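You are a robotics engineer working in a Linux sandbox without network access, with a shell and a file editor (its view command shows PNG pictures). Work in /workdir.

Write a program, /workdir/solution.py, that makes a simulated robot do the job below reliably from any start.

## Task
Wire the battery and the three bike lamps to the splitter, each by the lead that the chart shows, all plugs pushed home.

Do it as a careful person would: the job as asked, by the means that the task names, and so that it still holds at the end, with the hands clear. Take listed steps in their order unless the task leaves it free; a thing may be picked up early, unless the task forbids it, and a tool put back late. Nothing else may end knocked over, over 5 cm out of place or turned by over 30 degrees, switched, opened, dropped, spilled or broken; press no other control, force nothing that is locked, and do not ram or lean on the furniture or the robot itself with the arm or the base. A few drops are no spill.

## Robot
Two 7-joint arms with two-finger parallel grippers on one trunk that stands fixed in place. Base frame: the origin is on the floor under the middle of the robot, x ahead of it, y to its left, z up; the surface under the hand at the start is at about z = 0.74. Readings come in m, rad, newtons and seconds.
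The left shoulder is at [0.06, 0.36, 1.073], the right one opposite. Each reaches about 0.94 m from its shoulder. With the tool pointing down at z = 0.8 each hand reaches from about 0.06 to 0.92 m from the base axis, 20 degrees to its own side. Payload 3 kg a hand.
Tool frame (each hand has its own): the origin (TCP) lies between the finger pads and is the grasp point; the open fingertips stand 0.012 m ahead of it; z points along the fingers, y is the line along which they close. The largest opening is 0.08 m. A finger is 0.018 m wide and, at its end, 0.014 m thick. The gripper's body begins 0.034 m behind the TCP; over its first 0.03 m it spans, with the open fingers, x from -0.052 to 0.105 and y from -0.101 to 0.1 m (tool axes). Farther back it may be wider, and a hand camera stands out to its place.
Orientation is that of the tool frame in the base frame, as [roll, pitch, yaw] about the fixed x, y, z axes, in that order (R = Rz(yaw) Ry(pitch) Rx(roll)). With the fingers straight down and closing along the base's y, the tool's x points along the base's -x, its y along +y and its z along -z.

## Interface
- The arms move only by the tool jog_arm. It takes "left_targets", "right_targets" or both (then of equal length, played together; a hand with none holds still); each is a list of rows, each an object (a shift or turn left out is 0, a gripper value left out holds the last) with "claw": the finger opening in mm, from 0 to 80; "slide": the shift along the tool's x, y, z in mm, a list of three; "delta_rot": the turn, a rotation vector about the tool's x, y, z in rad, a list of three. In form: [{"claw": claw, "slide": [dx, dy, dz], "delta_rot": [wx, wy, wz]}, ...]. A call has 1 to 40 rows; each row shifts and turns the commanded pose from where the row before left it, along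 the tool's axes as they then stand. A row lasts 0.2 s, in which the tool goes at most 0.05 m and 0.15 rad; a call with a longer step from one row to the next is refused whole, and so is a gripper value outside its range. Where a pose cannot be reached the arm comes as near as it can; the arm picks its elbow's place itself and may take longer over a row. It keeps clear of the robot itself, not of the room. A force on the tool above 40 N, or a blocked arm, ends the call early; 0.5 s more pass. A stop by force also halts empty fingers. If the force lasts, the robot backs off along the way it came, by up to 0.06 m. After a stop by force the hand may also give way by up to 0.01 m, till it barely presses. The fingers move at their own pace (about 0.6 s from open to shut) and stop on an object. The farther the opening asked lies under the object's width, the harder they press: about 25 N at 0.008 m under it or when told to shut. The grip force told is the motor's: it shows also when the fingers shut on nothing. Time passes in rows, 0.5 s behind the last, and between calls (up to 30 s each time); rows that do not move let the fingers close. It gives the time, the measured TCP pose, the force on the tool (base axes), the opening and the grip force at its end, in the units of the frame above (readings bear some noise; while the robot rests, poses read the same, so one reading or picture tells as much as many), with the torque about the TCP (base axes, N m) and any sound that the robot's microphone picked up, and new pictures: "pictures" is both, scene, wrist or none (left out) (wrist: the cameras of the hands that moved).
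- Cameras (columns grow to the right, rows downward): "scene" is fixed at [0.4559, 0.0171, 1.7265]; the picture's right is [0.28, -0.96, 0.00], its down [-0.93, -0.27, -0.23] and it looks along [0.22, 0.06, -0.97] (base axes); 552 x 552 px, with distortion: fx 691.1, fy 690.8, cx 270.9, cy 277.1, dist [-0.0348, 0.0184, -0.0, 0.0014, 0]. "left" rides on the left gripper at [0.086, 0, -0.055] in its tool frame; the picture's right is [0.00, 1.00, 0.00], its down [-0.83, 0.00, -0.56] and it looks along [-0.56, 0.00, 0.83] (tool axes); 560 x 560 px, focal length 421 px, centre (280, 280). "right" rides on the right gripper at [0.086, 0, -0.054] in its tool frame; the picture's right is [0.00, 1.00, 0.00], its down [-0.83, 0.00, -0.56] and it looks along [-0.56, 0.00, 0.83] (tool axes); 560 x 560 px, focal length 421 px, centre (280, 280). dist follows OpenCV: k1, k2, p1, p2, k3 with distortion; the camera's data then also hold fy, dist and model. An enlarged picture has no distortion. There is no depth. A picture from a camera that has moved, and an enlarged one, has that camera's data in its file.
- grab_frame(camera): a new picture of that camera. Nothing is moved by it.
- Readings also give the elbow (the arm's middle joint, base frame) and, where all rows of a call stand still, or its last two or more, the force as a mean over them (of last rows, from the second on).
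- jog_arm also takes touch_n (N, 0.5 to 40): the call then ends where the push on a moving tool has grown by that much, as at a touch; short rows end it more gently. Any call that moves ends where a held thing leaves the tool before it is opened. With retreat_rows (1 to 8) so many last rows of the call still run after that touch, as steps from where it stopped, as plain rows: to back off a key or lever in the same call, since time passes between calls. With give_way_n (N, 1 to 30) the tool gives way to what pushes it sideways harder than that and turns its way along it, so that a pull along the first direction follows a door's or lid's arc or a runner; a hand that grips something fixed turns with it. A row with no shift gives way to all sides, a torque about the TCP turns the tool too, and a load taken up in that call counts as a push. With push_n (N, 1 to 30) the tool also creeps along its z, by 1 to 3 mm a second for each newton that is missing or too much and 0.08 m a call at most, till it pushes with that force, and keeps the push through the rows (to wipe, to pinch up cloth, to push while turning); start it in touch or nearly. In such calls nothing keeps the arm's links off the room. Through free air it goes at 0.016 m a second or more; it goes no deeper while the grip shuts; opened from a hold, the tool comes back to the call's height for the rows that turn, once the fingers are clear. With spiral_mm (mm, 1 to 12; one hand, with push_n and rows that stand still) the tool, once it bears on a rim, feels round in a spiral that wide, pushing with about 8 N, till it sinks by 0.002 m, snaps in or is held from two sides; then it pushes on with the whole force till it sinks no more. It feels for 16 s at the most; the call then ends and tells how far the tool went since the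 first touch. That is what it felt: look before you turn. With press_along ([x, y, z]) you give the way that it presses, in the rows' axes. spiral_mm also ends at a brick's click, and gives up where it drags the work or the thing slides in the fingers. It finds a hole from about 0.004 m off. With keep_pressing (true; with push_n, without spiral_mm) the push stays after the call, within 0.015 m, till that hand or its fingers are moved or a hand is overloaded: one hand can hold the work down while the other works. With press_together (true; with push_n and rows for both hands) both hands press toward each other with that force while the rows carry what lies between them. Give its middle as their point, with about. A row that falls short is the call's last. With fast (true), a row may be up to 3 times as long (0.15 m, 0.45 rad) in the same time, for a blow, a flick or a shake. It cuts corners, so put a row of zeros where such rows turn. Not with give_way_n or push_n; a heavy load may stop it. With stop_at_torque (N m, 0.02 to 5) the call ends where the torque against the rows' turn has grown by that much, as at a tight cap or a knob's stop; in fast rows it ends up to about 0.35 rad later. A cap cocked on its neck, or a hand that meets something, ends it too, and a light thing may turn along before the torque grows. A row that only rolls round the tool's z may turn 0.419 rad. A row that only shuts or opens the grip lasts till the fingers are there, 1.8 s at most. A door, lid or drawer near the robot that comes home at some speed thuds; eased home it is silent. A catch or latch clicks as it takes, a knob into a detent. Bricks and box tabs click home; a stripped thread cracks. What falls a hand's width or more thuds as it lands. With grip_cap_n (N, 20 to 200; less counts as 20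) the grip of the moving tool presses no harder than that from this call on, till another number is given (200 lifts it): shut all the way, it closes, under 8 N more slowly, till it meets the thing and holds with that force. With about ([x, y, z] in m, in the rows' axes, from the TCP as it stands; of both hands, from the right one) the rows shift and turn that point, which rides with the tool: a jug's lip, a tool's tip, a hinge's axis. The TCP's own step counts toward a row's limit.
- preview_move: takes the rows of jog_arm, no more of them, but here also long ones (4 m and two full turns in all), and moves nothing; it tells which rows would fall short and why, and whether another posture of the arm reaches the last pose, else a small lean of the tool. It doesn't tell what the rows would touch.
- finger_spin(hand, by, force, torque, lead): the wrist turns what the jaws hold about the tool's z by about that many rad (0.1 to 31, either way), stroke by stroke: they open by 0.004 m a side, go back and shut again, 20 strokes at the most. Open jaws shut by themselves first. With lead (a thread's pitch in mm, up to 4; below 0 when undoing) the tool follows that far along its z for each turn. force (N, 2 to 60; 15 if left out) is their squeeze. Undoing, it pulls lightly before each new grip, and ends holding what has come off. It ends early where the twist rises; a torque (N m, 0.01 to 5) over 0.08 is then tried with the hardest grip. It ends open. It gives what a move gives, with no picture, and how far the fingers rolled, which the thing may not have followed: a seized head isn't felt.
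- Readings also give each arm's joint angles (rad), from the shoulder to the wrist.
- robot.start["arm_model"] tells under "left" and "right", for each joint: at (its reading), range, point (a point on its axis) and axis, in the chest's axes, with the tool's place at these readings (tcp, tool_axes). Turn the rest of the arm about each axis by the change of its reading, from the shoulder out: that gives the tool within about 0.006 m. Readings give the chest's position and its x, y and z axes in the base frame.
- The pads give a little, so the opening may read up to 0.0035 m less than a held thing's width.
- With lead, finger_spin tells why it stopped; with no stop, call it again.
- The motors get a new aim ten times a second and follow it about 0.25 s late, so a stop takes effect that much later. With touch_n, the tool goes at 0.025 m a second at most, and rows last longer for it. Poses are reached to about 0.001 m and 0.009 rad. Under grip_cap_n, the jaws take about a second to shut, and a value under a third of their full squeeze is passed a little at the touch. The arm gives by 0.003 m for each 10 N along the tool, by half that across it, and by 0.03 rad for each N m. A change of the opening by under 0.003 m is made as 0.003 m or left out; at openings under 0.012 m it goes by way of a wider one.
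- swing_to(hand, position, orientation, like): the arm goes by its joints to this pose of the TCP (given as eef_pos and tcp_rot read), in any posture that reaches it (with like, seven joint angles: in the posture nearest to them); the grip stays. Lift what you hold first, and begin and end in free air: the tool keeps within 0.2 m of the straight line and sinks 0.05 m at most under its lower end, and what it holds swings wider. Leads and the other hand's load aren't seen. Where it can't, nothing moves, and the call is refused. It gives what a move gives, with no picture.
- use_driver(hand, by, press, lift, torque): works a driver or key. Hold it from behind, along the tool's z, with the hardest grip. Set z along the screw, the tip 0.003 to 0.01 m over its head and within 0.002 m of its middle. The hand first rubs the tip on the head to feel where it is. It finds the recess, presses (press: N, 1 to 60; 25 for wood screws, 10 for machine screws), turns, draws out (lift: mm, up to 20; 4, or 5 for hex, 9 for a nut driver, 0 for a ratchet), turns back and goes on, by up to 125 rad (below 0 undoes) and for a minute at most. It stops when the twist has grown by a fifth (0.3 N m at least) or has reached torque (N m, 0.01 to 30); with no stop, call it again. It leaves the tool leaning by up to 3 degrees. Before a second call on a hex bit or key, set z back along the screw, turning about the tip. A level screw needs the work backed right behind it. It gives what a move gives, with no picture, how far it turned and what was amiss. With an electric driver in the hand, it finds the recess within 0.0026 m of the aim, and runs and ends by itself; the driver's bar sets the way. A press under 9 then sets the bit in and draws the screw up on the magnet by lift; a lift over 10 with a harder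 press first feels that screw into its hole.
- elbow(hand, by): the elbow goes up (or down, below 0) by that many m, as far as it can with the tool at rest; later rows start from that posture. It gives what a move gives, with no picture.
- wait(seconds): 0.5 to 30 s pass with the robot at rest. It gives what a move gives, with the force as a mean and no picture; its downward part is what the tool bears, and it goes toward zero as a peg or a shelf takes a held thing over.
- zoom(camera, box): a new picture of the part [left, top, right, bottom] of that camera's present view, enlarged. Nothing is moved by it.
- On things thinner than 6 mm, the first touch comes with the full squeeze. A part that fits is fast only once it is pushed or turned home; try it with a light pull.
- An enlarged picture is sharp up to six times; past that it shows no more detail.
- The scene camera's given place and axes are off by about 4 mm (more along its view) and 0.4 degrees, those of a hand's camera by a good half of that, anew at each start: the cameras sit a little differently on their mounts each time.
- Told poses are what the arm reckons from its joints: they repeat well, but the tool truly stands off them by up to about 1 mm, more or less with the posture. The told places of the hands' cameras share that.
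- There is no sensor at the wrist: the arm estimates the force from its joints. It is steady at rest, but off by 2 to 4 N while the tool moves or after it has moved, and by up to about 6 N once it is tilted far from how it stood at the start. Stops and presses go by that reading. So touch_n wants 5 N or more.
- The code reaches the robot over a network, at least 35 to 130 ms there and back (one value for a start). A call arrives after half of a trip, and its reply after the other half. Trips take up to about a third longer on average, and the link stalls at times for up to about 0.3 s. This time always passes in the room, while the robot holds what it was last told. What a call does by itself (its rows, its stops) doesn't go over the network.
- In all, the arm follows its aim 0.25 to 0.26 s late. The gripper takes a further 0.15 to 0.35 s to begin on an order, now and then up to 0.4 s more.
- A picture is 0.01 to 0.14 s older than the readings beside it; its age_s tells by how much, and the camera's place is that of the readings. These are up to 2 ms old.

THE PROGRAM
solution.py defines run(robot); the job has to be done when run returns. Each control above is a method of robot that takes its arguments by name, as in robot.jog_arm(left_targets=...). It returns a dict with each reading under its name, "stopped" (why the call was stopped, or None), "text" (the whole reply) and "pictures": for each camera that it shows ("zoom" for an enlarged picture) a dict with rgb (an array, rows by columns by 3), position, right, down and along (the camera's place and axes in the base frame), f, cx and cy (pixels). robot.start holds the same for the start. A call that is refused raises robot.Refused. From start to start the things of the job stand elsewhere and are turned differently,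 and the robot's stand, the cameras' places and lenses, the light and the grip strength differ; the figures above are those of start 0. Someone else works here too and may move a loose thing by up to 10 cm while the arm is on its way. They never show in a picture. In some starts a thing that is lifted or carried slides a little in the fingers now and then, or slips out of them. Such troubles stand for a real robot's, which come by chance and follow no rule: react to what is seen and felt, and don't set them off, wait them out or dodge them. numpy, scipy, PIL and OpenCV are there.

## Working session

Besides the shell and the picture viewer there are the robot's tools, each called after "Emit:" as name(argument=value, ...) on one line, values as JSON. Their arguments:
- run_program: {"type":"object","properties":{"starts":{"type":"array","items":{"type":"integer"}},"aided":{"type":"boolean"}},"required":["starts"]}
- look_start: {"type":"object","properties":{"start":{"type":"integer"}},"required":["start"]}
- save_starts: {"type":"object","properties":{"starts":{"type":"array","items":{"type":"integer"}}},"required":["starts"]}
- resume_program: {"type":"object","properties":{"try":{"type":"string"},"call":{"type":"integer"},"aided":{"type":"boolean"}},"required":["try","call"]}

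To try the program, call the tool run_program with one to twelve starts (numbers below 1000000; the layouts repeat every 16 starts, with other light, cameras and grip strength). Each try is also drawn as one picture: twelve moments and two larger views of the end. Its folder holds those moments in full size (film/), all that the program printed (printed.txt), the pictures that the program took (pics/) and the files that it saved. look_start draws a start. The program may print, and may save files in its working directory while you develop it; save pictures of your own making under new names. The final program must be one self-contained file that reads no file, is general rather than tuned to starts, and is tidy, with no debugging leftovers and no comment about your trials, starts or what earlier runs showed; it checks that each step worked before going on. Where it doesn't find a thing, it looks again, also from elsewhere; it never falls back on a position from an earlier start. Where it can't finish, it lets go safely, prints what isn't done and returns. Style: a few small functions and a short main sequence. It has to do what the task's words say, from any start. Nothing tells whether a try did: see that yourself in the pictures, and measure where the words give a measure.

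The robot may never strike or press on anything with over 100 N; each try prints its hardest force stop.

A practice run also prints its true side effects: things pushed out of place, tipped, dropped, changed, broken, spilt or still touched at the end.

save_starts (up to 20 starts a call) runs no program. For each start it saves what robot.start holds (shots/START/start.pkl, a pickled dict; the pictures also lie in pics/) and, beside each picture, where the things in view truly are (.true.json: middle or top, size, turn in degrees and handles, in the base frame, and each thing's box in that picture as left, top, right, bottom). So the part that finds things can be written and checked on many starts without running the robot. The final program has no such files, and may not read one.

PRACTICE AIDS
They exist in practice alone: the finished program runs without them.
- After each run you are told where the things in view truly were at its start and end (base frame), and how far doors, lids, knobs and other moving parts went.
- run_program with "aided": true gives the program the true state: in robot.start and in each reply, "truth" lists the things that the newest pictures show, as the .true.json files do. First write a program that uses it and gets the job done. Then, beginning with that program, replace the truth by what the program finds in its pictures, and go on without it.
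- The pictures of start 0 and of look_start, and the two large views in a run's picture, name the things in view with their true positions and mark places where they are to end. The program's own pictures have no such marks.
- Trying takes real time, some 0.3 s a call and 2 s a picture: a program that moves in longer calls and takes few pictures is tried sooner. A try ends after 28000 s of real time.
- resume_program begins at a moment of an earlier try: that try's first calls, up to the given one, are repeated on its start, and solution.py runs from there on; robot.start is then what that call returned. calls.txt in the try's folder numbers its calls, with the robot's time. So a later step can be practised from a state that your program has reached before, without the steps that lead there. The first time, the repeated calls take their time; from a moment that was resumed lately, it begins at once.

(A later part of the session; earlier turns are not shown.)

```bash
cd /workdir && cat solution.py
```

```text
"""Wires the battery and the three lamps to the splitter.

The hand is too wide to come down on a plug near the units, so the leads are first laid out in
lanes in front of the board. Then each lead is plugged in, and all plugs are checked by hand and eye.
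Once the board is found, all is reckoned in its frame: the origin is on the table under the middle
of the splitter's face, x points into the face and y to the left. A pose is (x, y, z, yaw, tilt).
"""
from collections import namedtuple
from contextlib import suppress

import cv2
import numpy as np
from scipy import ndimage, optimize
from scipy.spatial.transform import Rotation

SIDE = {'left': 1, 'right': -1}
SOCKETS = {'battery': 0.212, 'tail lamp': 0.128, 'TAIL': 0.057, 'IN': 0.019,  # y along the board
           'HELMET': -0.019, 'BAR': -0.057, 'bar lamp': -0.133, 'helmet lamp': -0.212}
CHART = {'red': ('IN', 'battery'), 'yellow': ('TAIL', 'tail lamp'),  # as printed on the set's wiring chart
         'blue': ('BAR', 'bar lamp'), 'white': ('HELMET', 'helmet lamp')}
TABLE_Z, SOCKET_Z = 0.74, 0.042
PLUG_RADIUS, PLUG_HALF, PIN = 0.0065, 0.013, 0.009
CABLE_RADIUS, LEAD_LENGTH = 0.00225, 0.40
FINGERTIP, FINGER_ROOM, REACH = 0.012, 0.004, 0.79
EASY = 0.05  # the cost of a move, reckoned in metres of cable, up to which a grip counts as clean
PAD_EDGES = [((8.6, 9.0, 7.5), (8.8, 9.1, -4.5), (0, 1, 0)),  # mm: two ends, and the way out of the pad
             ((7.3, 7.8, -6.0), (-6.7, 7.7, -5.9), (0, 1, 0)),
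             ((-8.15, 1.5, -5.9), (-8.15, 6.5, -5.9), (-0.6, 0, -0.8)),
             ((7.3, 2.0, 11.1), (7.3, 7.0, 11.1), (0.6, 0, 0.8))]
PLUG_RIMS = [(12.5, 6.3, (-0.7, 0.7), (0.6, 0.8)),  # mm along the plug, radius, arc from the top, way to the dark side
             (-13.95, 4.0, (-1.2, 1.2), (-0.6, -0.8)),
             (-24.3, 2.3, (-0.6, 0.6), (0.6, 0.8)),
             (-11.5, 6.65, (-2.1, -1.5), (0, 1)), (-11.5, 6.65, (1.5, 2.1), (0, 1))]
GRID = np.stack(np.meshgrid(np.arange(-0.36, -0.0065, 0.001), np.arange(-0.42, 0.52, 0.001), 0.004,
                            indexing='ij'), -1)[:, :, 0]  # the millimetre cells of the table's maps

Plug = namedtuple('Plug', 'colour at heading')  # heading is None where only the cable's end is seen
Table = namedtuple('Table', 'plugs seated paint clutter bulky front')
Move = namedtuple('Move', 'cost skill hand pose plug goal')


class Trouble(Exception):
    """A step did not go as planned."""


# ---------------------------------------------------------------- geometry and pictures

def direction(heading):
    return np.array([np.cos(heading), np.sin(heading), 0])


def tool_axes(yaw, tilt):
    return Rotation.from_euler('yz', [np.pi - tilt, yaw]).as_matrix()


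def wrist_yaw(hand, yaw):
    """The same heading, counted within the turn that this wrist has."""
    middle = -SIDE[hand] * np.radians(58)
    return (yaw - middle + np.pi) % (2 * np.pi) - np.pi + middle


def climb(score, start, steps, tolerance=0.03):
    """The nearby maximum of score, and its value."""
    simplex = np.vstack([np.zeros(len(steps)), np.eye(len(steps))])
    best = optimize.minimize(lambda p: -score(start + p * steps), simplex[0], method='Nelder-Mead',
                             options={'initial_simplex': simplex, 'xatol': tolerance, 'fatol': np.inf})
    return start + best.x * steps, -best.fun


def lattice(*ranges):
    return np.stack(np.meshgrid(*ranges), -1).reshape(-1, len(ranges))


class View:
    """A picture, with its camera moved by shift and placed in the frame (origin, axes)."""

    def __init__(self, picture, origin, axes, shift):
        told = np.array([picture['right'], picture['down'], picture['along']])
        self.axes = told @ axes
        self.eye = (picture['position'] + shift @ told - origin) @ axes
        self.f, self.centre = picture['f'], np.array([picture['cx'], picture['cy']]) - 0.5
        self.rgb = picture['rgb'].astype(np.float32)

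    def sample(self, image, points):
        """The image's values where these points appear; nan outside it."""
        local = (points - self.eye) @ self.axes.T
        pixels = (self.centre + self.f * local[..., :2] / np.maximum(local[..., 2:], 1e-3)).astype(np.float32)
        values = cv2.remap(image, pixels.reshape(-1, *pixels.shape[-2:]), None, cv2.INTER_LINEAR, borderValue=np.nan)
        return values.reshape(points.shape[:-1])

    def shade(self, blur):
        return cv2.GaussianBlur(np.log(self.rgb.mean(axis=2) + 10), (0, 0), blur)

    def table_colour(self):
        red, green, blue = np.moveaxis(self.rgb, -1, 0)
        return np.median(self.rgb[(green > 1.15 * red) & (green > 1.05 * blue) & (green > 30)], axis=0)

    def masks(self, table_colour):
        """Where each colour shows, judged against the table's own colour."""
        image = cv2.GaussianBlur(self.rgb, (0, 0), 0.7) / table_colour + 0.02
        level = image[..., 1]
        warm, cool = image[..., 0] / level, image[..., 2] / level
        masks = {'red': (warm > 2.2) & (cool > 0.8) & (cool < 1.6),
                 'yellow': (warm > 1.3) & (warm < 2.3) & (cool < 0.52),
                 'blue': (warm < 1.2) & (cool > 1.7),
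                 'white': (warm > 1.14) & (warm < 1.6) & (cool > 0.95) & (cool < 1.45) & (level > 0.9),
                 'black': (warm > 1.1) & (warm < 1.9) & (cool > 0.95) & (cool < 1.7) & (level < 0.5),
                 'table': (abs(warm - 1) < 0.13) & (abs(cool - 1) < 0.16)}
        return {name: mask.astype(np.float32) for name, mask in masks.items()}


# ---------------------------------------------------------------- the robot

class Arms:
    """The robot, with its poses and pictures given in the board's frame, and what it has done so far."""

    def __init__(self, robot):
        self.robot, self.reply = robot, robot.start
        self.origin, self.axes = np.zeros(3), np.eye(3)
        self.shift = {hand: np.zeros(3) for hand in SIDE}
        self.table_colour, self.plugged, self.seats, self.tried = {}, set(), {}, []

    def tool(self, hand):
        return (np.array(self.reply[hand + '_eef_pos']),
                Rotation.from_euler('xyz', self.reply[hand + '_tcp_rot']).as_matrix())

    def pose(self, hand):
        at, axes = self.tool(hand)
        axes = self.axes.T @ axes
        yaw = wrist_yaw(hand, np.arctan2(-axes[0, 1], axes[1, 1]))
        return np.r_[(at - self.origin) @ self.axes, yaw, np.arcsin(-axes[2, 0])]

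    def gap(self, hand):
        return self.reply[hand + '_finger_gap']

    def view(self, hand):
        return View(self.reply['pictures'][hand], self.origin, self.axes, self.shift[hand])

    def stretch(self, hand, *points):
        """How far the farthest of these points is from the shoulder, along the floor."""
        shoulder = (np.array([0.06, 0.36 * SIDE[hand], 0]) - self.origin) @ self.axes
        distances = [np.linalg.norm((point - shoulder)[..., :2], axis=-1) for point in points]
        return np.max(np.broadcast_arrays(*distances), axis=0)

    def rows(self, hand, path, step, start=None):
        """The jog rows, at most a step long, that lead through these poses."""
        rows, last = [], self.pose(hand) if start is None else start
        axes = self.axes.T @ self.tool(hand)[1] if start is None else tool_axes(*start[3:])
        for goal in np.array(path, float):
            count = 1 + int(max(np.linalg.norm((goal - last)[:3]) / step, np.linalg.norm((goal - last)[3:]) / 0.135))
            for pose in np.linspace(last, goal, count + 1)[1:]:
                turned = tool_axes(*pose[3:])
                rows.append({'slide': ((pose - last)[:3] @ axes * 1000).tolist(),
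                             'delta_rot': Rotation.from_matrix(axes.T @ turned).as_rotvec().tolist()})
                last, axes = pose, turned
        return rows

    def jog(self, rows, **options):
        try:
            self.reply = self.robot.jog_arm(**{hand + '_targets': own for hand, own in rows.items()}, **options)
        except self.robot.Refused as refusal:
            raise Trouble(refusal)
        return self.reply['stopped']

    def move(self, paths, step=0.04, opening=None, look=False):
        """Takes each hand through its poses; opening goes to the first hand."""
        ends = {hand: path[-1:] for hand, path in paths.items()}
        if self.follow(paths, step, opening, look) and self.follow(ends, step, None, look):
            raise Trouble('a hand fell short')

    def follow(self, paths, step, opening, look):
        """Plays the paths together; tells whether a hand ended off its last pose."""
        rows = {hand: self.rows(hand, path, step) for hand, path in paths.items()}
        count = max(len(own) for own in rows.values())
        rows = {hand: own + [{}] * (count - len(own)) for hand, own in rows.items()}
        if opening is not None:
            rows[next(iter(rows))][0]['claw'] = opening * 1000
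        for first in range(0, count, 40):
            pictures = 'wrist' if look and first + 40 >= count else 'none'
            if self.jog({hand: own[first:first + 40] for hand, own in rows.items()}, pictures=pictures):
                raise Trouble(self.reply['stopped'])
        misses = [self.pose(hand) - path[-1] for hand, path in paths.items()]
        return any(np.linalg.norm(miss[:3]) > 0.005 or np.linalg.norm(miss[3:]) > 0.05 for miss in misses)

    def unwind(self, hand):
        """Once the shoulder has turned far, swings the arm back to its first posture, with the tool where it is."""
        if abs(self.reply[hand + '_joint angles'][0]) > 1.5:
            with suppress(self.robot.Refused):
                self.reply = self.robot.swing_to(hand=hand, position=self.reply[hand + '_eef_pos'],
                                                 orientation=self.reply[hand + '_tcp_rot'],
                                                 like=self.robot.start[hand + '_joint angles'])

    def grip(self, hand, opening):
        self.jog({hand: [{'claw': opening * 1000}]})

    def lower(self, hand, pose, beyond=0.0):
        """Creeps down to the pose or so far beyond it, and backs off from a touch; gives how far above it that was."""
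        near = raised(pose, 0.005)
        rows = self.rows(hand, [near], 0.0025) + self.rows(hand, [raised(pose, -beyond)], 0.0006, near)
        touched = self.jog({hand: rows}, touch_n=6)
        above = self.pose(hand)[2] - pose[2]
        if touched:
            self.jog({hand: [{'slide': [0, 0, -1]}]})
        return above


def at_height(pose, z):
    return np.r_[pose[:2], z, pose[3:]]


def raised(pose, by):
    return at_height(pose, pose[2] + by)


def aside(hand):
    """The path that takes the other hand out of this one's way."""
    other = 'right' if hand == 'left' else 'left'
    return {other: [(-0.22, 0.5 * SIDE[other], 0.3, 0, 0)]}


# ---------------------------------------------------------------- finding the board

def camera_shift(arms, hand):
    """How far the hand's camera sits off its told place, from where it sees the finger pads."""
    view = View(arms.reply['pictures'][hand], *arms.tool(hand), np.zeros(3))
    edges = np.vstack([np.linspace(a, b, 12) for a, b, _ in PAD_EDGES]) / 1000 + (0, arms.gap(hand) / 2, 0)
    out = 0.0003 * np.repeat([edge[2] for edge in PAD_EDGES], 12, axis=0)
    inside, outside = (np.vstack([points, points * (1, -1, 1)]) for points in (edges - out, edges + out))

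    def contrast(shade, shift):
        step = view.sample(shade, outside - shift) - view.sample(shade, inside - shift)
        return np.nan_to_num(np.clip(step, -0.2, 0.6)).mean(axis=-1)

    shifts, sharp = lattice(*[np.arange(-0.0077, 0.008, 0.0007)] * 3), view.shade(0.8)
    rough = shifts[contrast(view.shade(2.0), shifts[:, None]).argmax()]
    return view.axes @ climb(lambda shift: contrast(sharp, shift), rough, [0.0004] * 3)[0]


def face_contrast(view, shade, boards, sockets, light, darks):
    """For boards (x, y, z, yaw): how much brighter the spots 'light' round each socket are than 'darks'."""
    x, y, z, yaw = np.moveaxis(boards[..., None, :], -1, 0)

    def brightness(spots):
        across, up = np.add.outer(sockets, spots[:, 0]).ravel(), np.tile(spots[:, 1], len(sockets))
        return view.sample(shade, np.stack([x - np.sin(yaw) * across, y + np.cos(yaw) * across, z + SOCKET_Z + up], -1))

    step = brightness(light) - np.max([brightness(dark) for dark in darks], axis=0)
    return np.nan_to_num(0.7 * np.tanh(np.maximum(step, -0.3) / 0.7)).mean(axis=-1)


def search_labels(views):
    """The board's rough place, from its row of white labels."""
    light, *darks = (lattice(np.linspace(-0.015, 0.015, 5), up) for up in (0.016, 0.002, -0.016, 0.027))
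    sockets, shades, best = np.array(list(SOCKETS.values())), [view.shade(2.0) for view in views], (-1, None)
    for yaw in np.radians(np.arange(-12, 12.1, 1.5)):
        boards = lattice(np.arange(0.5, 0.9, 0.005), np.arange(-0.25, 0.3, 0.008), TABLE_Z, yaw)
        scores = sum(face_contrast(v, s, boards, sockets, light, darks) for v, s in zip(views, shades))
        best = max(best, (scores.max(), tuple(boards[scores.argmax()])))
    return np.array(best[1]), best[0]


def fit_rings(view, board, sockets, free):
    """The board's exact place, from the metal rings of these sockets; free tells which values may change."""
    around = np.linspace(0, 2 * np.pi, 24, endpoint=False)
    light, *darks = (radius * np.c_[np.cos(around), np.sin(around)] for radius in (0.0076, 0.0054, 0.0096))
    shade, steps = view.shade(1.2), np.multiply(free, (0.0015, 0.002, 0.002, 0.006))

    def score(boards):
        return face_contrast(view, shade, boards, sockets, light, darks)

    boards = board + lattice(*[np.unique(step * np.arange(-4, 5)) for step in steps])
    return climb(score, boards[score(boards).argmax()], steps / 2)


def find_board(arms):
    """Calibrates the hands' cameras and sets the frame on the board."""
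    shifts = [[camera_shift(arms, hand) for hand in SIDE]]

    def look(paths):
        arms.move(paths, look=True)
        shifts.append([camera_shift(arms, hand) for hand in SIDE])
        arms.shift = dict(zip(SIDE, np.median(shifts, axis=0)))
        return [arms.view(hand) for hand in SIDE]

    for ahead, apart in ((0.45, 0.2), (0.38, 0.17), (0.52, 0.24)):
        board, score = search_labels(look({hand: [(ahead, apart * side, 1.05, 0, 0)] for hand, side in SIDE.items()}))
        if score < 0.25:
            continue
        axes = Rotation.from_euler('z', board[3]).as_matrix()
        views = look({hand: [np.r_[board[:3] + axes @ (-0.13, 0.15 * side, 0.16), board[3], 0.26]]
                      for hand, side in SIDE.items()})
        halves = np.array(list(SOCKETS.values())).reshape(2, 4)
        fits, scores = zip(*(fit_rings(view, board, half, (1, 1, 1, 1)) for view, half in zip(views, halves)))
        if min(scores) > 0.15:
            left, right = (fit[:3] + half.mean() * direction(fit[3] + np.pi / 2) for fit, half in zip(fits, halves))
            yaw = np.arctan2(right[0] - left[0], left[1] - right[1])
< truncated lines 297-531 >
..., rake, hand,
                       np.r_[start, 0, 0], plug, goal)


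def moves(arms, table, plug, place):
    """All moves that get a plug to, or nearer to, this place."""
    yield from plug_grips(arms, table, carry_plug, plug, place)
    if plug.heading is not None:
        yield from rakes(arms, table, plug, plug.at - 0.008 * direction(plug.heading), PLUG_RADIUS, 0.08)
    for at, heading in cable_spots(arms, table, plug):
        distance = np.linalg.norm(at - plug.at)
        bend = max(0.85 - direction(heading) @ (plug.at - at) / max(distance, 0.001), 0)
        yield from grips(arms, table, carry_cable, plug, place, at, heading, CABLE_RADIUS, 0.03 + distance + 0.4 * bend)
        yield from rakes(arms, table, plug, at, CABLE_RADIUS, 0.08 + distance)


def cheapest(arms, options):
    """The best move or None, where each earlier move of its kind at the same spot counts against it."""
    def repeats(move):
        return sum(old.skill is move.skill and np.linalg.norm((old.pose - move.pose)[:2]) < 0.015 for old in arms.tried)

    return min(options, key=lambda move: move.cost + 0.06 * repeats(move), default=None)


# ---------------------------------------------------------------- handling the leads

def rake(arms, move):
    """Draws what lies in front of the move's spot away from the board with shut fingers.

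    Near the board the hand leans back to miss the units; it stands up as it goes, so that nothing wedges under it.
    """
    def on_table(x, y, lift):
        tilt = np.interp(x, (-0.062, -0.042, -0.024), (0, 0.24, 0.43))
        return np.array([x, y, FINGERTIP * np.cos(tilt) + 0.009 * np.sin(tilt) + lift, 0, tilt])

    hand, start = move.hand, move.pose[:2]
    arms.move({hand: [on_table(*start, 0.1), on_table(*start, 0.016)], **aside(hand)}, opening=0)
    above = arms.lower(hand, on_table(*start, 0), 0.004)
    if above > 0.007:
        raise Trouble('the fingers came down on something')
    way = np.linspace(start, move.goal[:2], 12)
    lifts = np.interp(range(len(way)), (0, 2), (above, min(above, 0.0007))) + 0.0012
    arms.move({hand: [on_table(*spot, lift) for spot, lift in zip(way, lifts)]
               + [on_table(*way[-1] + (0.006, 0), lift) for lift in (0.004, 0.025, 0.05)]}, step=0.03)


def hover(arms, move, radius, look=False):
    arms.move({move.hand: [raised(move.pose, 0.108), raised(move.pose, 0.053)], **aside(move.hand)},
              opening=2 * (radius + FINGER_ROOM), look=look)


def holds(arms, hand, radius):
    return -0.0036 < arms.gap(hand) - 2 * radius < 0.001


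def pinch(arms, hand, pose, radius, beyond=0.0):
    """Comes down to the pose, or feels for the table beyond it, and shuts on something of that radius."""
    arms.move({hand: [raised(pose, 0.013)]}, step=0.02)
    above = arms.lower(hand, pose, beyond)
    if above > max(radius - 0.002, 0.002):
        raise Trouble('the fingers came down on something')
    arms.grip(hand, 0)
    if not holds(arms, hand, radius):
        raise Trouble('the grip missed')


def pick_plug(arms, move):
    """Looks at the plug from close by and grips it; gives where its middle should then sit, in the tool's axes."""
    hand, plug = move.hand, move.plug
    hover(arms, move, PLUG_RADIUS, look=True)
    view = arms.view(hand)
    seen, score = fit_plug(view, view.masks(arms.table_colour[hand]), plug.colour, plug.at, [plug.heading], (0, 0.25))
    shift, turn = (seen.at - plug.at)[:2], seen.heading - plug.heading
    if score < 0.5 or np.linalg.norm(shift) > 0.006 or abs(turn) > 0.2:
        raise Trouble('the plug is no longer there')
    pinch(arms, hand, move.pose + np.r_[shift, 0.002, turn, 0], PLUG_RADIUS)
    pose = arms.pose(hand)
    return (seen.at - pose[:3]) @ tool_axes(pose[3], 0) * (1, 0, 1)


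def within_reach(arms, path, colour, length):
    """The path, drawn in where a lead of this length that is plugged in at its other end would go taut."""
    path = np.array(path, float)
    for name in arms.plugged & set(CHART[colour]):
        mouth = socket(name) - (0.04, 0, 0)
        away = path[:, :3] - mouth
        path[:, :3] = mouth + away * np.minimum(1, max(length - 0.07, 0.1) / np.linalg.norm(away, axis=1))[:, None]
    return path


def let_go(arms, hand):
    arms.grip(hand, max(arms.gap(hand) + 0.008, 0.014))
    pose = arms.pose(hand)
    arms.move({hand: [at_height(pose, max(pose[2], 0.11))]})


def lay_down(arms, move, overhang):
    """Lays the held lead down so that its plug, overhang beyond the fingers, points outward at the goal."""
    hand, (x, y, _) = move.hand, move.goal
    side, height = np.sign(y), 0.055 + min(overhang, 0.1)
    above = np.array([x, y - side * min(overhang, 0.025), height, wrist_yaw(hand, side * np.pi / 2), 0])
    down = np.array([x, y - side * overhang, FINGERTIP + 0.003, above[3], 0])
    lifted = at_height(arms.pose(hand), height)
    path = within_reach(arms, [lifted, above, down], move.plug.colour, LEAD_LENGTH - overhang)
    path[1:, 0] += clear_of_board(arms, path[-1])[0] - path[-1, 0]
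    arms.move({hand: [*path[:-1], at_height(path[-1], 0.028)]}, step=0.025)
    arms.lower(hand, path[-1])
    let_go(arms, hand)


def carry_plug(arms, move):
    pick_plug(arms, move)
    lay_down(arms, move, 0)


def carry_cable(arms, move):
    hover(arms, move, CABLE_RADIUS)
    pinch(arms, move.hand, move.pose, CABLE_RADIUS, 0.004)
    lay_down(arms, move, np.linalg.norm((move.pose[:3] - move.plug.at)[:2]))


def on_seated_plug(y):
    return np.array([-PLUG_HALF - 0.003, y, SOCKET_Z + 0.007, 0, 0])


def press_tight(arms, hand):
    """Presses a plug that has snapped in from fresh, level grips, which free it of any cant, until it gives no more."""
    for _ in range(3):
        arms.grip(hand, 0.018)
        arms.move({hand: [on_seated_plug(arms.pose(hand)[1])]})
        arms.grip(hand, 0)
        start = arms.pose(hand)
        if not holds(arms, hand, PLUG_RADIUS):
            raise Trouble('the plug did not stay in its socket')
        arms.jog({hand: arms.rows(hand, [start + (0.012, 0, 0, 0, 0)], 0.0007)}, touch_n=16)
        if arms.pose(hand)[0] < start[0] + 0.0008:
            break


def press_again(arms, name):
    """Makes sure of a seated plug, which the work on later leads may have tugged at; leaves one that lies covered."""
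    hand, y = arms.seats[name]
    pose = on_seated_plug(y)
    with suppress(Trouble):
        arms.move({hand: [raised(pose, 0.06), raised(pose, 0.03)], **aside(hand)}, opening=0.02)
        if arms.lower(hand, pose) < 0.002:
            press_tight(arms, hand)
    let_go(arms, hand)


def aim(arms, hand, name, grasp):
    """The pose that holds the plug level with its pin just before the socket, by the hand's picture of both."""
    if not holds(arms, hand, PLUG_RADIUS):
        raise Trouble('the plug slid out of the grip')
    grasp, tilt = held_plug(arms, hand, grasp)
    offset, score = fit_rings(arms.view(hand), np.zeros(4), [SOCKETS[name]], (0, 0.3, 0.3, 0))
    middle = socket(name) + (-PLUG_HALF - PIN - 0.003, offset[1] if score > 0.2 else 0, 0.0007)
    return np.r_[middle - tool_axes(0, tilt) @ grasp, 0, tilt]


def push_home(arms, hand, name, grasp, before):
    """Pushes the held plug in until it snaps. One that sticks is drawn back to the pose before and aimed anew."""
    for force in (24, 26, 28):
        ready = aim(arms, hand, name, grasp)
        arms.move({hand: [ready]}, step=0.01)
        arms.jog({hand: [{}] * 3}, push_n=force, spiral_mm=6, press_along=tool_axes(*ready[3:])[0].tolist())
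        if 'snap' in arms.reply['text']:
            return
        arms.move({hand: [ready - (0.005, 0, 0, 0, 0), before]}, step=0.004, look=True)
    raise Trouble(f'the plug did not go into {name}')


def plug_in(arms, move):
    """Brings a plug before the socket at the goal and pushes it home."""
    hand, name = move.hand, min(SOCKETS, key=lambda name: abs(SOCKETS[name] - move.goal[1]))
    grasp, before = pick_plug(arms, move), np.r_[move.goal + (-0.045, 0, 0.008), 0, 0]
    start = arms.pose(hand)
    turned = np.array([max(start[0] - 0.01, -0.14), 0.75 * start[1] + 0.25 * before[1], 0.12, 0.3 * start[3], 0])
    way = [at_height(start, 0.055), turned, before + (-0.012, 0, 0.05, 0, 0)] if move.plug.at[2] < SOCKET_Z else []
    arms.move({hand: within_reach(arms, [*way, before], move.plug.colour, LEAD_LENGTH)}, step=0.025, look=True)
    push_home(arms, hand, name, grasp, before)
    arms.seats[name] = hand, arms.pose(hand)[1]
    press_tight(arms, hand)
    arms.plugged.add(name)
    let_go(arms, hand)


def shed(arms, hand):
    """Sweeps the open fingers to and fro just above the leads, which strips off a cable that hangs over a pad."""
    y = np.clip(arms.pose(hand)[1], -0.1, 0.1)
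    sweep = ((0, 0.11), (0, 0.03), (0.08, 0.03), (-0.08, 0.03), (-0.04, 0.03), (-0.04, 0.11))
    arms.move({hand: [(-0.17, y + by, z, 0, 0) for by, z in sweep]}, step=0.03, opening=0.06)


def recover(arms):
    """Sets down what a hand still holds, away from the board, opens the hands and lifts them."""
    for hand in SIDE:
        pose, shut, empty = arms.pose(hand), arms.reply[hand + '_grasp_force'] > 5, arms.gap(hand) < 0.001
        with suppress(Trouble):
            if shut and not empty and pose[2] > 0.022:
                pose = clear_of_board(arms, np.r_[min(pose[0], -0.115), pose[1:]])
                arms.move({hand: [at_height(pose, max(pose[2], 0.06)), at_height(pose, 0.028)]}, step=0.02)
                arms.lower(hand, at_height(pose, FINGERTIP + 0.003))
        with suppress(Trouble):
            if pose[2] < 0.2:
                let_go(arms, hand)
                if shut and empty:
                    shed(arms, hand)


def attempt(arms, move):
    """Makes the move, and looks at what came of it."""
    arms.tried.append(move)
    arms.unwind(move.hand)
    try:
        move.skill(arms, move)
    except Trouble as trouble:
        recover(arms)
    return survey(arms)


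# ---------------------------------------------------------------- the job

def lane_moves(arms, table, colour, lane, rank):
    """Moves for those plugs of a lead that are not yet in its lane. The lead of rank 0 need only be within grasp."""
    plugs = table.plugs[colour]
    for plug, other, side in zip(plugs, plugs[::-1], (-1, 1)):
        end = LEAD_LENGTH / 2 + side * lane[1]
        straight = side * other.at[1] + np.sqrt(max(LEAD_LENGTH ** 2 - (other.at[0] - lane[0]) ** 2, 0)) - 0.005
        place = np.array([lane[0], side * np.clip(straight, end, 0.245), PLUG_RADIUS])
        if rank == 0 and plug.at[0] > lane[0] - 0.016:
            ready = any(move.cost < EASY for move in plug_grips(arms, table, plug_in, plug, place))
        else:
            ready = abs(plug.at[0] - lane[0]) < 0.016 and end - 0.018 < side * plug.at[1] < abs(place[1]) + 0.018
        if not ready:
            for move in moves(arms, table, plug, place):
                yield move._replace(cost=move.cost - 0.07 * rank + 0.1 * plug.at[0])


def lay_out(arms):
    """Spreads the leads in lanes clear of the board; gives the colours, the nearest lane first, and the table.

    The lanes are staggered, so that no two plugs lie side by side and the front lead sticks out toward its unit.
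    """
    table = survey(arms)
    order = sorted(CHART, key=lambda colour: -GRID[table.paint[colour]][:, 0].mean())
    stagger = 0.024 * np.sign(SOCKETS[CHART[order[-1]][1]]) * np.array([-1, 1, -1, 1])
    lanes = np.c_[np.linspace(-0.121, max(table.front + 0.034, -0.26), len(order)), stagger]
    for _ in range(26):
        move = cheapest(arms, (move for rank, (colour, lane) in enumerate(zip(order, lanes))
                               for move in lane_moves(arms, table, colour, lane, rank)))
        if move is None:
            break
        table = attempt(arms, move)
    return order, table


def open_place(arms, table, colour, side, target):
    """A place on this side that is clear of the other leads, and from where one hand reaches the target."""
    others = np.any([flat for other, flat in table.paint.items() if other != colour], axis=0)
    room = np.minimum(ndimage.distance_transform_edt(~others) / 1000, 0.04)
    x, y = GRID[..., 0], side * GRID[..., 1]
    too_far = np.min([arms.stretch(hand, GRID, target) for hand in SIDE], axis=0) > REACH - 0.015
    allowed = (x < -0.145) & (x > table.front + 0.034) & (y > 0.1) & (y < 0.245)
    return GRID[allowed][(room - 0.1 * np.hypot(x + 0.15, y - 0.2) - too_far)[allowed].argmax()]


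def rescues(arms, table):
    """Moves, given priority, that fetch plugs back from the table's front edge."""
    for colour, plugs in table.plugs.items():
        for plug in plugs:
            if plug.at[0] < table.front + 0.016:
                place = open_place(arms, table, colour, np.sign(plug.at[1]), plug.at)
                yield from (move._replace(cost=move.cost - 0.15) for move in moves(arms, table, plug, place))


def wiring_move(arms, table, colour):
    """The next move for a lead: its far end goes into the splitter, then its near end into the battery or lamp."""
    free = [name for name in CHART[colour] if name not in arms.plugged]
    if not free or not table.plugs[colour]:
        return None
    if free[0] in table.seated:  # in its socket, but it has not snapped home
        plug = Plug(colour, socket(free[0]) - (PLUG_HALF + 0.004, 0, 0), 0.0)
        pose = np.r_[plug.at + (-0.002, 0, FINGERTIP - PLUG_RADIUS), 0, 0]
        return Move(0, plug_in, min(SIDE, key=lambda hand: arms.stretch(hand, plug.at)), pose, plug, socket(free[0]))
    side = np.sign(SOCKETS[CHART[colour][1]]) * (-1 if len(free) == 2 else 1)
    plug = max(table.plugs[colour], key=lambda plug: side * plug.at[1])
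    direct = [move._replace(cost=move.cost - EASY) for move in plug_grips(arms, table, plug_in, plug, socket(free[0]))]
    place = open_place(arms, table, colour, side, socket(free[0]))
    return cheapest(arms, [*direct, *moves(arms, table, plug, place), *rescues(arms, table)])


def wire_lead(arms, table, colour):
    for _ in range(14):
        move = wiring_move(arms, table, colour)
        if move is None:
            break
        table = attempt(arms, move)
    return table


def wire(arms, order, table):
    """Plugs the leads in, in this order, and makes sure of all plugs; what is then not home is taken up again."""
    for _ in range(3):
        for colour in order:
            table = wire_lead(arms, table, colour)
        for name in sorted(arms.plugged, key=arms.seats.get):
            press_again(arms, name)
        table = survey(arms)
        if not any(table.plugs.values()):
            break


def run(robot):
    arms = Arms(robot)
    try:
        find_board(arms)
        wire(arms, *lay_out(arms))
    except Trouble as trouble:
        print('Stopped:', trouble)
        recover(arms)
    missing = [name for name in SOCKETS if name not in arms.plugged]
    print('Not plugged in: ' + ', '.join(missing) if missing else 'All eight plugs are home.')
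```

View /workdir/runs/036_start98/film.png

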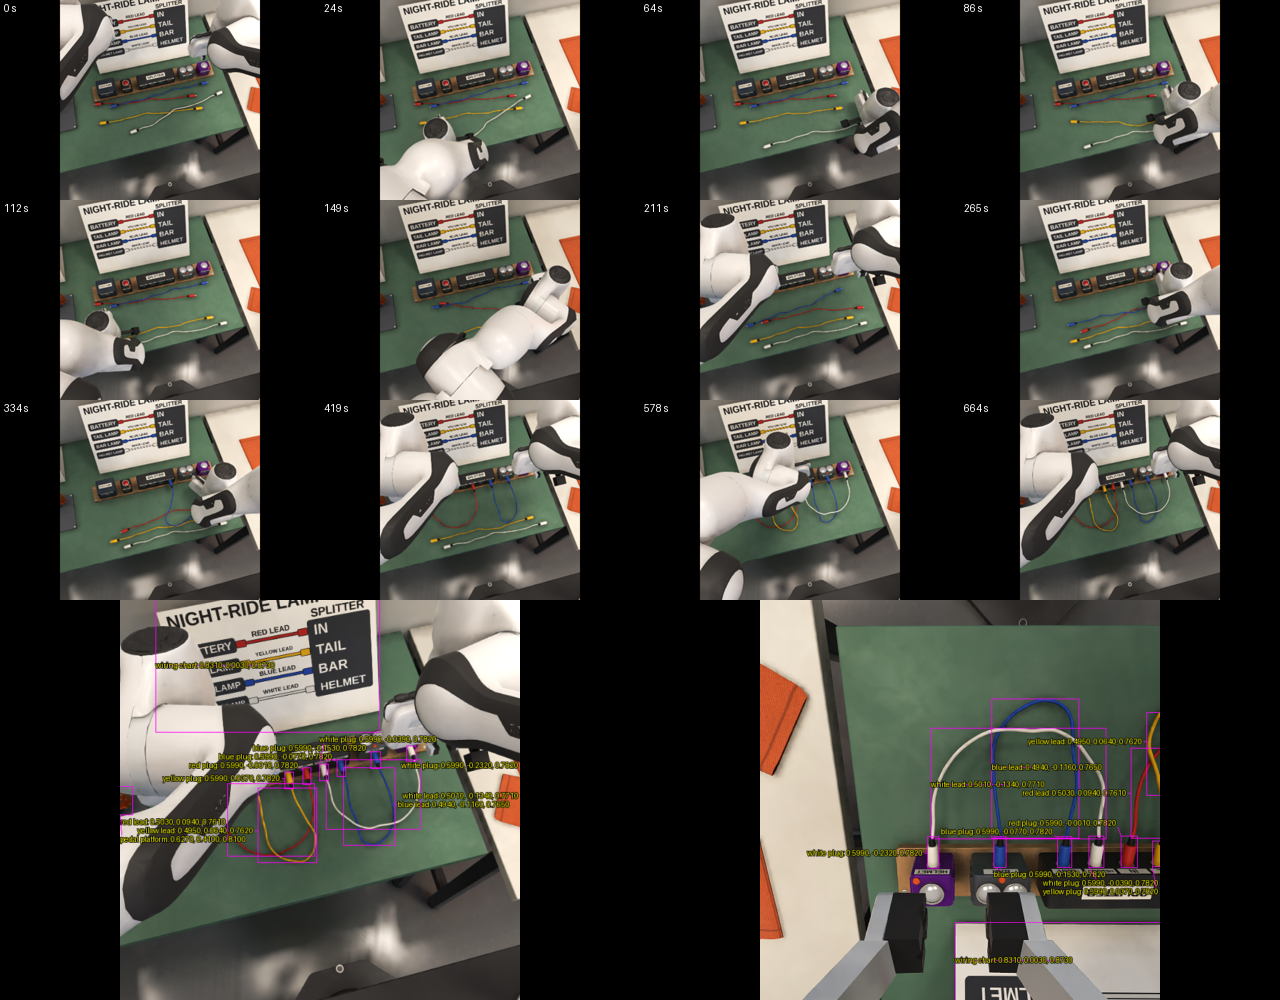

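```bash
cd /workdir && sed -n 295,535p solution.py
```

```text
            left, right = (fit[:3] + half.mean() * direction(fit[3] + np.pi / 2) for fit, half in zip(fits, halves))
            yaw = np.arctan2(right[0] - left[0], left[1] - right[1])
            arms.origin, arms.axes = (left + right) / 2, Rotation.from_euler('z', yaw).as_matrix()
            return
    raise Trouble('the board was not found')


# ---------------------------------------------------------------- finding the leads

def outline(eye, at, axis, grow):
    """Points on the outline of a plug's body as seen from eye, grown by so much."""
    side = np.cross(axis, at - eye)
    side /= np.linalg.norm(side)
    over = np.cross(axis, side) * np.sign((at - eye) @ axis)
    radius, half = PLUG_RADIUS + grow, PLUG_HALF + grow
    run, front = np.linspace(-0.011, 0.012, 8)[:, None], np.linspace(-1.2, 1.2, 9)[:, None]
    rear = np.c_[[-1.15, -1.0, -0.85, 0.85, 1.0, 1.15]]
    return at + np.vstack([run * axis + radius * side, run * axis - radius * side,
                           half * axis + radius * (np.sin(front) * side + np.cos(front) * over),
                           (0.0005 - half) * axis + (radius - 0.0005) * (np.sin(rear) * side - np.cos(rear) * over)])


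def fit_plug(view, masks, colour, at, headings, pitches=(0,)):
    """The plug of this colour near that place, and how well it fits (0 to 1). Its cable may hold it nose down."""
    blur = 0.0007 * view.f / np.linalg.norm(at - view.eye)
    paint, black = (cv2.GaussianBlur(masks[name], (0, 0), blur) for name in (colour, 'black'))

    def placed(guess, pitch):
        return np.r_[guess[:2], at[2] + PLUG_HALF * np.sin(pitch)], -tool_axes(guess[2], -pitch)[:, 0]

    def score(guess, pitch, band):
        middle, axis = placed(guess, pitch)
        inside, outside = (view.sample(paint, outline(view.eye, middle, axis, grow)) for grow in (-band, band))
        sleeve = view.sample(black, middle - np.outer([0.018, 0.020, 0.022], axis))
        behind, ahead = (view.sample(paint, middle + np.outer([0.026, 0.028, 0.030], way * axis)) for way in (-1, 1))
        return np.nan_to_num(0.7 * (inside - outside).mean() + 0.2 * sleeve.mean() + 0.1 * (behind - ahead).mean())

    def fit(pitch):
        starts = sorted((np.r_[at[:2], heading] for heading in headings), key=lambda guess: -score(guess, pitch, 0.003))
        rough = max((climb(lambda guess: score(guess, pitch, 0.003), start, [0.003, 0.003, 0.15], 0.1)
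                     for start in starts[:4]), key=lambda result: result[1])[0]
        fine, sharpness = climb(lambda guess: score(guess, pitch, 0.001), rough, [0.0007, 0.0007, 0.04])
        return sharpness - 0.1 * pitch, Plug(colour, placed(fine, pitch)[0], fine[2]), score(fine, pitch, 0.002)

    return max(map(fit, pitches), key=lambda result: result[0])[1:]


def held_plug(arms, hand, expected):
    """Where the held plug sits in the tool's axes, and the tilt that makes it level, from the rims seen on it."""
    view = View(arms.reply['pictures'][hand], *arms.tool(hand), arms.shift[hand])

    def rims(grow):
        return np.array([(along + grow * out[0], *(radius + grow * out[1]) * np.array([np.sin(angle), np.cos(angle)]))
                         for along, radius, arc, out in PLUG_RIMS for angle in np.linspace(*arc, 9)]) / 1000

    def score(guesses, image, points):
        turns = np.array([tool_axes(0, tilt) for tilt in guesses[:, 3]])
        light, dark = (view.sample(image, expected + guesses[:, None, :3] + own @ turns) for own in points)
        return np.sqrt(np.nan_to_num(light - dark).clip(0) + 2).mean(axis=1) - 3e4 * (guesses[:, :3] ** 2).sum(axis=1)

    soft, sharp = (cv2.GaussianBlur(view.rgb.max(axis=2), (0, 0), blur) for blur in (2.5, 1.0))
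    guesses = lattice(np.linspace(-0.008, 0.008, 21), 0, np.linspace(-0.0056, 0.0056, 15), np.linspace(-0.24, 0.24, 13))
    rough, near = guesses[score(guesses, soft, (rims(-0.8), rims(0.8))).argmax()], (rims(-0.4), rims(0.4))
    fine = climb(lambda guess: score(guess[None], sharp, near)[0], rough, [0.0005, 0.0003, 0.0005, 0.02])[0]
    return expected + fine[:3] * (1, 0, 1), fine[3]


def loose_plugs(view, masks, colour, flat):
    """Fits a plug wherever the flat map of this colour is too thick for a cable."""
    cores, count = ndimage.label(ndimage.distance_transform_edt(flat) > 4.2)
    cores = [GRID[cores == index + 1] for index in range(count)]
    return [fit_plug(view, masks, colour, np.r_[core.mean(axis=0)[:2], PLUG_RADIUS], np.arange(16) * np.pi / 8)
            for core in cores if 12 < len(core) < 500]


def distinct(fits):
    """The plugs that fit well, each only once."""
    plugs = []
    for plug, score in sorted(fits, key=lambda fit: -fit[1] + 0.1 * abs(fit[0].at[1])):
        if score > 0.5 and all(np.linalg.norm(plug.at - other.at) > 0.012 for other in plugs):
            plugs.append(plug)
    return plugs


def sits_in(view, paint, name):
    """Whether a plug's body of this paint shows right in front of the socket."""
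    body = lattice(np.linspace(-0.023, -0.003, 8), SOCKETS[name] + np.linspace(-0.003, 0.003, 3), SOCKET_Z)
    return np.nan_to_num(view.sample(paint, body)).mean() > 0.6


def table_top(green):
    """The map's cells that belong to the table."""
    green = cv2.morphologyEx(green.astype(np.uint8), cv2.MORPH_OPEN, np.ones((9, 9)))
    return cv2.fillConvexPoly(np.zeros_like(green), cv2.convexHull(cv2.findNonZero(green)), 1) > 0


def without_specks(flat):
    blobs, _ = ndimage.label(ndimage.binary_opening(flat, np.ones((2, 2))))
    return (blobs > 0) & (np.bincount(blobs.ravel())[blobs] > 60)


def thick_parts(flat, width):
    disc = cv2.getStructuringElement(cv2.MORPH_ELLIPSE, (width, width))
    return cv2.morphologyEx(flat.view(np.uint8), cv2.MORPH_OPEN, disc) > 0


def look_down(arms, nudge):
    """Looks down with both hands: the loose and the seated plugs, and maps of the leads and of all on the table."""
    arms.move({hand: [(-0.125 - nudge, (0.18 + nudge) * side, 0.285 + nudge, 0, -0.26)]
               for hand, side in SIDE.items()}, look=True)
    views = {hand: arms.view(hand) for hand in SIDE}
    arms.table_colour = {hand: view.table_colour() for hand, view in views.items()}
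    masks = {hand: view.masks(arms.table_colour[hand]) for hand, view in views.items()}
    flat = {hand: {name: views[hand].sample(mask, GRID) for name, mask in masks[hand].items()} for hand in SIDE}
    by_left = np.isnan(flat['right']['table']) | (GRID[..., 1] > 0) & ~np.isnan(flat['left']['table'])
    joined = {name: np.where(by_left, flat['left'][name], flat['right'][name]) > 0.5 for name in flat['left']}
    top = table_top(joined['table'])
    inner = ndimage.binary_erosion(top, iterations=4, border_value=1)
    plugs = {colour: distinct(fit for hand in SIDE for fit in
                              loose_plugs(views[hand], masks[hand], colour, (flat[hand][colour] > 0.5) & top))
             for colour in CHART}
    seated = {name for colour, names in CHART.items() for name in names
              if any(sits_in(views[hand], masks[hand][colour], name) for hand in SIDE)}
    paint = {colour: without_specks(joined[colour] & inner) for colour in CHART}
    clutter = ~joined['table'] & inner
    cables = [flat & ~ndimage.binary_dilation(thick_parts(flat, 7), iterations=2) for flat in paint.values()]
    bulky = thick_parts(clutter & ~np.any(cables, axis=0), 11)
    return Table(plugs, seated, paint, clutter, bulky, GRID[top & (abs(GRID[..., 1]) < 0.01), 0].min())


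def survey(arms):
    """What lies where now. Looks again where a plug is missing; the cable's end stands in for one that stays hidden."""
    for nudge in (0, 0.03):
        table = look_down(arms, nudge)
        if arms.plugged <= table.seated and all(
                len(table.plugs[colour]) >= len(set(CHART[colour]) - arms.plugged) for colour in CHART):
            break
    arms.plugged &= table.seated
    for colour, plugs in table.plugs.items():
        cells, loose = GRID[table.paint[colour]], len(set(CHART[colour]) - arms.plugged)
        while len(plugs) < loose and len(cells):
            ends = [plug.at for plug in plugs] + [socket(name) for name in arms.plugged & set(CHART[colour])]
            apart = np.min([np.linalg.norm(cells - end, axis=1) for end in ends or [cells.mean(axis=0)]], axis=0)
            plugs.append(Plug(colour, cells[apart.argmax()], None))
        plugs[:] = sorted(plugs[:loose], key=lambda plug: plug.at[1])
    return table


# ---------------------------------------------------------------- choosing moves

def socket(name):
    return np.array([0, SOCKETS[name], SOCKET_Z])


def patch(at, heading, along, across, step=0.001):
    """Points, so far apart, of a rectangle that lies at this place and heading."""
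    local = lattice(*(np.linspace(low, high, 1 + round((high - low) / step)) for low, high in (along, across)))
    return at[:2] + local @ np.array([direction(heading)[:2], direction(heading + np.pi / 2)[:2]])


def covered(flat, points):
    """How many of the points fall on set cells of a map."""
    return int(ndimage.map_coordinates(flat.view(np.uint8), (points - GRID[0, 0, :2]).T * 1000, order=0).sum())


def hand_fits(arms, pose):
    """Whether the upright hand's body and camera, down at the table, miss the units and the plugs in them."""
    body = np.vstack([patch(pose, pose[3], (-0.032, 0.032), (-0.104, 0.104), 0.01),
                      patch(pose, pose[3], (-0.106, 0.053), (-0.03, 0.03), 0.01)])
    return body[:, 0].max() < -0.003 and not any(
        np.any((body[:, 0] > -0.036) & (abs(body[:, 1] - SOCKETS[name]) < 0.012)) for name in arms.plugged)


def clear_of_board(arms, pose):
    """The pose, drawn back as far as the hand needs to fit there."""
    while not hand_fits(arms, pose):
        pose = pose - (0.005, 0, 0, 0, 0)
    return pose


def crowding(table, colour, at, heading, radius):
    """How many square millimetres of other cables, and of bulkier things, lie under or between the open fingers."""
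    near, far = radius + 0.0035, radius + FINGER_ROOM + 0.0145
    beside = np.vstack([patch(at, heading, (-0.01, 0.01), across) for across in ((near, far), (-far, -near))])
    between = patch(at, heading, (-0.01, 0.01), (-radius - 0.003, radius + 0.003))
    others = sum(covered(flat, between) for other, flat in table.paint.items() if other != colour)
    return max(covered(table.clutter, beside) + others - 8, 0), max(covered(table.bulky, beside) - 4, 0)


def grips(arms, table, skill, plug, goal, at, heading, radius, cost):
    """The ways to grip across the lead at this spot and take it to the goal."""
    for skew in np.radians([0, 10, -10, 20, -20]):
        if hand_fits(arms, np.r_[at, heading + skew]):
            cables, bulk = crowding(table, plug.colour, at, heading + skew, radius)
            hindrance = (0.003 if skill is carry_cable else 0.0006) * cables + 0.005 * bulk + 0.08 * abs(skew)
            for hand, side in SIDE.items():
                yaw, stretch = wrist_yaw(hand, heading + skew), arms.stretch(hand, at, goal)
                if stretch < REACH and -3.75 < side * yaw < 1.85:
                    pose = np.r_[at[:2], FINGERTIP, yaw, 0]
                    yield Move(cost + hindrance + 0.01 * stretch, skill, hand, pose, plug, goal)


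def plug_grips(arms, table, skill, plug, goal):
    if plug.heading is not None:
        at = plug.at - 0.002 * direction(plug.heading)
        yield from grips(arms, table, skill, plug, goal, at, plug.heading, PLUG_RADIUS, 0)


def cable_spots(arms, table, plug):
    """Places where the plug's cable lies on the table, each with the heading toward the plug."""
    cells = GRID[table.paint[plug.colour]]
    ends = [(other.at, 0.035) for other in table.plugs[plug.colour] if other.heading is not None]
    ends += [(socket(name), 0.13) for name in arms.plugged & set(CHART[plug.colour])]
    for cell in cells[np.unique(np.round(cells / 0.008), axis=0, return_index=True)[1]]:
        near = cells[np.linalg.norm(cells - cell, axis=1) < 0.011]
        if len(near) > 50 and all(np.linalg.norm(cell - end) > distance for end, distance in ends):
            at = near.mean(axis=0)
            axis = np.linalg.svd(near - at, full_matrices=False)[2][0]
            axis *= np.sign(axis @ (plug.at - at))
            yield at, np.arctan2(axis[1], axis[0])


def rakes(arms, table, plug, at, radius, cost):
    """The ways to set shut fingers down between the board and this spot of the lead, and draw it forward."""
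    goal = np.array([-0.135 if arms.plugged else -0.11, 0.93 * at[1], 0])
    wired = [flat for colour, flat in table.paint.items() if arms.plugged & set(CHART[colour])]
    for behind in (0.022, 0.016, 0.012, 0.009, 0.006):
        start = np.array([min(at[0] + radius + behind, -0.0205), at[1], 0])
        if goal[0] < at[0] - 0.005 and start[0] - at[0] > 0.003 and at[1] < 0.28 and (
                start[0] < -0.075 or all(abs(SOCKETS[name] - at[1]) > 0.12 for name in arms.plugged)):
            under = covered(table.clutter, patch(start, 0, (-0.005, 0.009), (-0.015, 0.015)))
            depth = 0.005 if start[0] > -0.045 else 0.011
            under += covered(table.bulky, patch(start, 0, (-depth, 0.01), (-0.018, 0.018)))
            track = patch(start, 0, (goal[0] - start[0] - 0.01, 0), (-0.016, 0.016))
            snagged = sum(covered(flat, track) for flat in wired)
            hand = min(SIDE, key=lambda hand: arms.stretch(hand, start))
            yield Move(cost + 0.003 * max(under - 8, 0) + 0.001 * snagged + 0.5 * abs(0.016 - behind), rake, hand,
                       np.r_[start, 0, 0], plug, goal)


def moves(arms, table, plug, place):
```

```bash
cd /workdir && cat dev/gap.py; cat dev/dbg.py | head -60; tail -12 runs/036_start98/calls.txt | cut -c1-220; ls runs/036_start98/pics | tail -8
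```

```text
def _side(arms, hand, name, label):
    y = SOCKETS[name]
    yaw = wrist_yaw(hand, -np.pi / 2 * SIDE[hand])
    p = np.array([-0.003, y - 0.03 * SIDE[hand], 0.11, yaw, 0])
    arms.move({hand: [at_height(arms.pose(hand), 0.13), at_height(p, 0.13), p], **aside(hand)}, opening=0.07, look=True)
    v = arms.view(hand); loc = (socket(name) - (0.005, 0, 0) - v.eye) @ v.axes.T; c = v.centre + v.f * loc[:2] / loc[2]
    z = arms.robot.zoom(camera=hand, box=[int(c[0] - 46), int(c[1] - 46), int(c[0] + 46), int(c[1] + 46)])
    cv2.imwrite(f'gap_{label}.png', z['pictures']['zoom']['rgb'][..., ::-1])
    note(label, [(t['centre'], t['yaw'], t['tilt']) for t in arms.reply.get('truth') or [] if 'plug' in t['name'] and abs(t['centre'][1] - y - arms.origin[1]) < 0.01])
def _press(arms, hand, name, dz, tilt, force):
    pose = on_seated_plug(SOCKETS[name] - 0.0003) + (0, 0, dz, 0, tilt)
    arms.move({hand: [at_height(pose, 0.12), raised(pose, 0.03)]}, opening=0.02); arms.lower(hand, pose); arms.grip(hand, 0)
    arms.jog({hand: [{}] * 3}); start = arms.pose(hand); f0 = np.array(arms.reply[hand + '_force'])
    arms.jog({hand: arms.rows(hand, [start + (0.012, 0, 0, 0, 0)], 0.0007)}, touch_n=force)
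    note('press', dz, tilt, force, f0, (arms.pose(hand) - start) * 1000, str(arms.reply['stopped'])[28:120], arms.reply.get('heard'))
    let_go(arms, hand)
def _run(robot):
    arms = Arms(robot); arms.origin = np.array([0.6623, 0.0805, 0.7409]); arms.shift = {'left': np.array([-0.1, 0.2, -1.8]) / 1000, 'right': np.zeros(3)}
    _side(arms, 'left', 'tail lamp', 'a_tail'); _side(arms, 'left', 'IN', 'b_in'); _side(arms, 'left', 'battery', 'c_batt')
    _press(arms, 'left', 'battery', 0, 0, 24); _side(arms, 'left', 'battery', 'd_24')
    _press(arms, 'left', 'battery', -0.004, 0, 16); _side(arms, 'left', 'battery', 'e_low')
    _press(arms, 'left', 'battery', 0, 0.04, 16); _side(arms, 'left', 'battery', 'f_tilt')

# ---- development wrapper
import pickle as _pickle, traceback as _tb
np.set_printoptions(precision=4, suppress=True, linewidth=200)
_S = {'t': 0, 'n': 0, 'k': 0}
_LOG = []
def _p(p): return f"{p.colour[0]}({p.at[0]*1000:.0f},{p.at[1]*1000:.0f}," + ('?)' if p.heading is None else f"{(np.degrees(p.heading)+180)%360-180:.0f})")
def note(*words):
    if words[0] == 'cover' and (words[3] > 0.85 if words[2] else words[3] < 0.3): return
    if words[0] == 'move':
        m = words[1]
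        words = ('move', m.skill.__name__, m.hand[0].upper(), f"c={m.cost:.2f}", _p(m.plug), f"at({m.pose[0]*1000:.0f},{m.pose[1]*1000:.0f},{np.degrees(m.pose[3]):.0f}) to({m.goal[0]*1000:.0f},{m.goal[1]*1000:.0f})")
    words = [f"{w:.4f}" if isinstance(w, (float, np.floating)) else np.round(w, 1) if isinstance(w, np.ndarray) and words[0] != 'board' else w for w in words]
    if words[0] == 'table':
        t = words[1]
        im = np.full(t.clutter.shape + (3,), (60, 100, 60), np.uint8); im[t.clutter] = (20, 20, 20)
        for c, v in (('red', (0, 0, 255)), ('yellow', (0, 230, 255)), ('blue', (255, 120, 0)), ('white', (255, 255, 255))): im[t.paint[c]] = v
        for ps in t.plugs.values():
            for p in ps:
                a = ((p.at - GRID[0, 0])[:2] * 1000)[::-1]; b = a + (30 * direction(p.heading)[1::-1] if p.heading is not None else 9)
                cv2.line(im, tuple(map(int, a)), tuple(map(int, b)), (255, 0, 255), 1)
        im = im[::-1, ::-1].copy()[:300, 100:840]
        cv2.imwrite(f"map{_S['k']:02d}.png", im)
        words = ('map', _S['k'], ' '.join(_p(p) for ps in t.plugs.values() for p in ps))
        _S['k'] += 1
    with open('notes.txt', 'a') as f: print(f"[{_S['t']:.0f}s #{_S['n']}]", *words, file=f)
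class _Spy:
    def __init__(self, robot): self._r = robot; self.start = robot.start; self.Refused = robot.Refused
    def __getattr__(self, name):
        def call(**kw):
            r = getattr(self._r, name)(**kw)
            _S['n'] += 1; _S['t'] = r.get('t', _S['t'])
            _LOG.append((name, kw, {k: (v if k != 'pictures' else {c: {a: b for a, b in p.items() if a != 'rgb'} for c, p in (v or {}).items()}) for k, v in r.items()}))
            return r
        return call
_run, _init = run, Arms.__init__
def _keep(self, robot): _init(self, robot); _S['arms'] = self
Arms.__init__ = _keep
def run(robot):
    try: _run(_Spy(robot))
    except Exception: note(_tb.format_exc()); print('CRASH', _tb.format_exc()[-300:])
    a = _S['arms']
    _pickle.dump({'log': _LOG, 'origin': a.origin, 'axes': a.axes, 'shift': a.shift, 'table_colour': a.table_colour}, open('log.pkl', 'wb'))
285 644.8 s jog_arm
286 646.2 s jog_arm
287 647.2 s jog_arm
288 648.4 s jog_arm
289 653.0 s jog_arm
290 653.8 s jog_arm
291 654.7 s jog_arm
292 655.9 s jog_arm
293 658.5 s jog_arm
294 660.0 s jog_arm
295 661.0 s jog_arm
296 663.6 s jog_arm
275_left.json
275_left.png
275_right.json
275_right.png
344_left.json
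344_left.png
344_right.json
344_right.png
```

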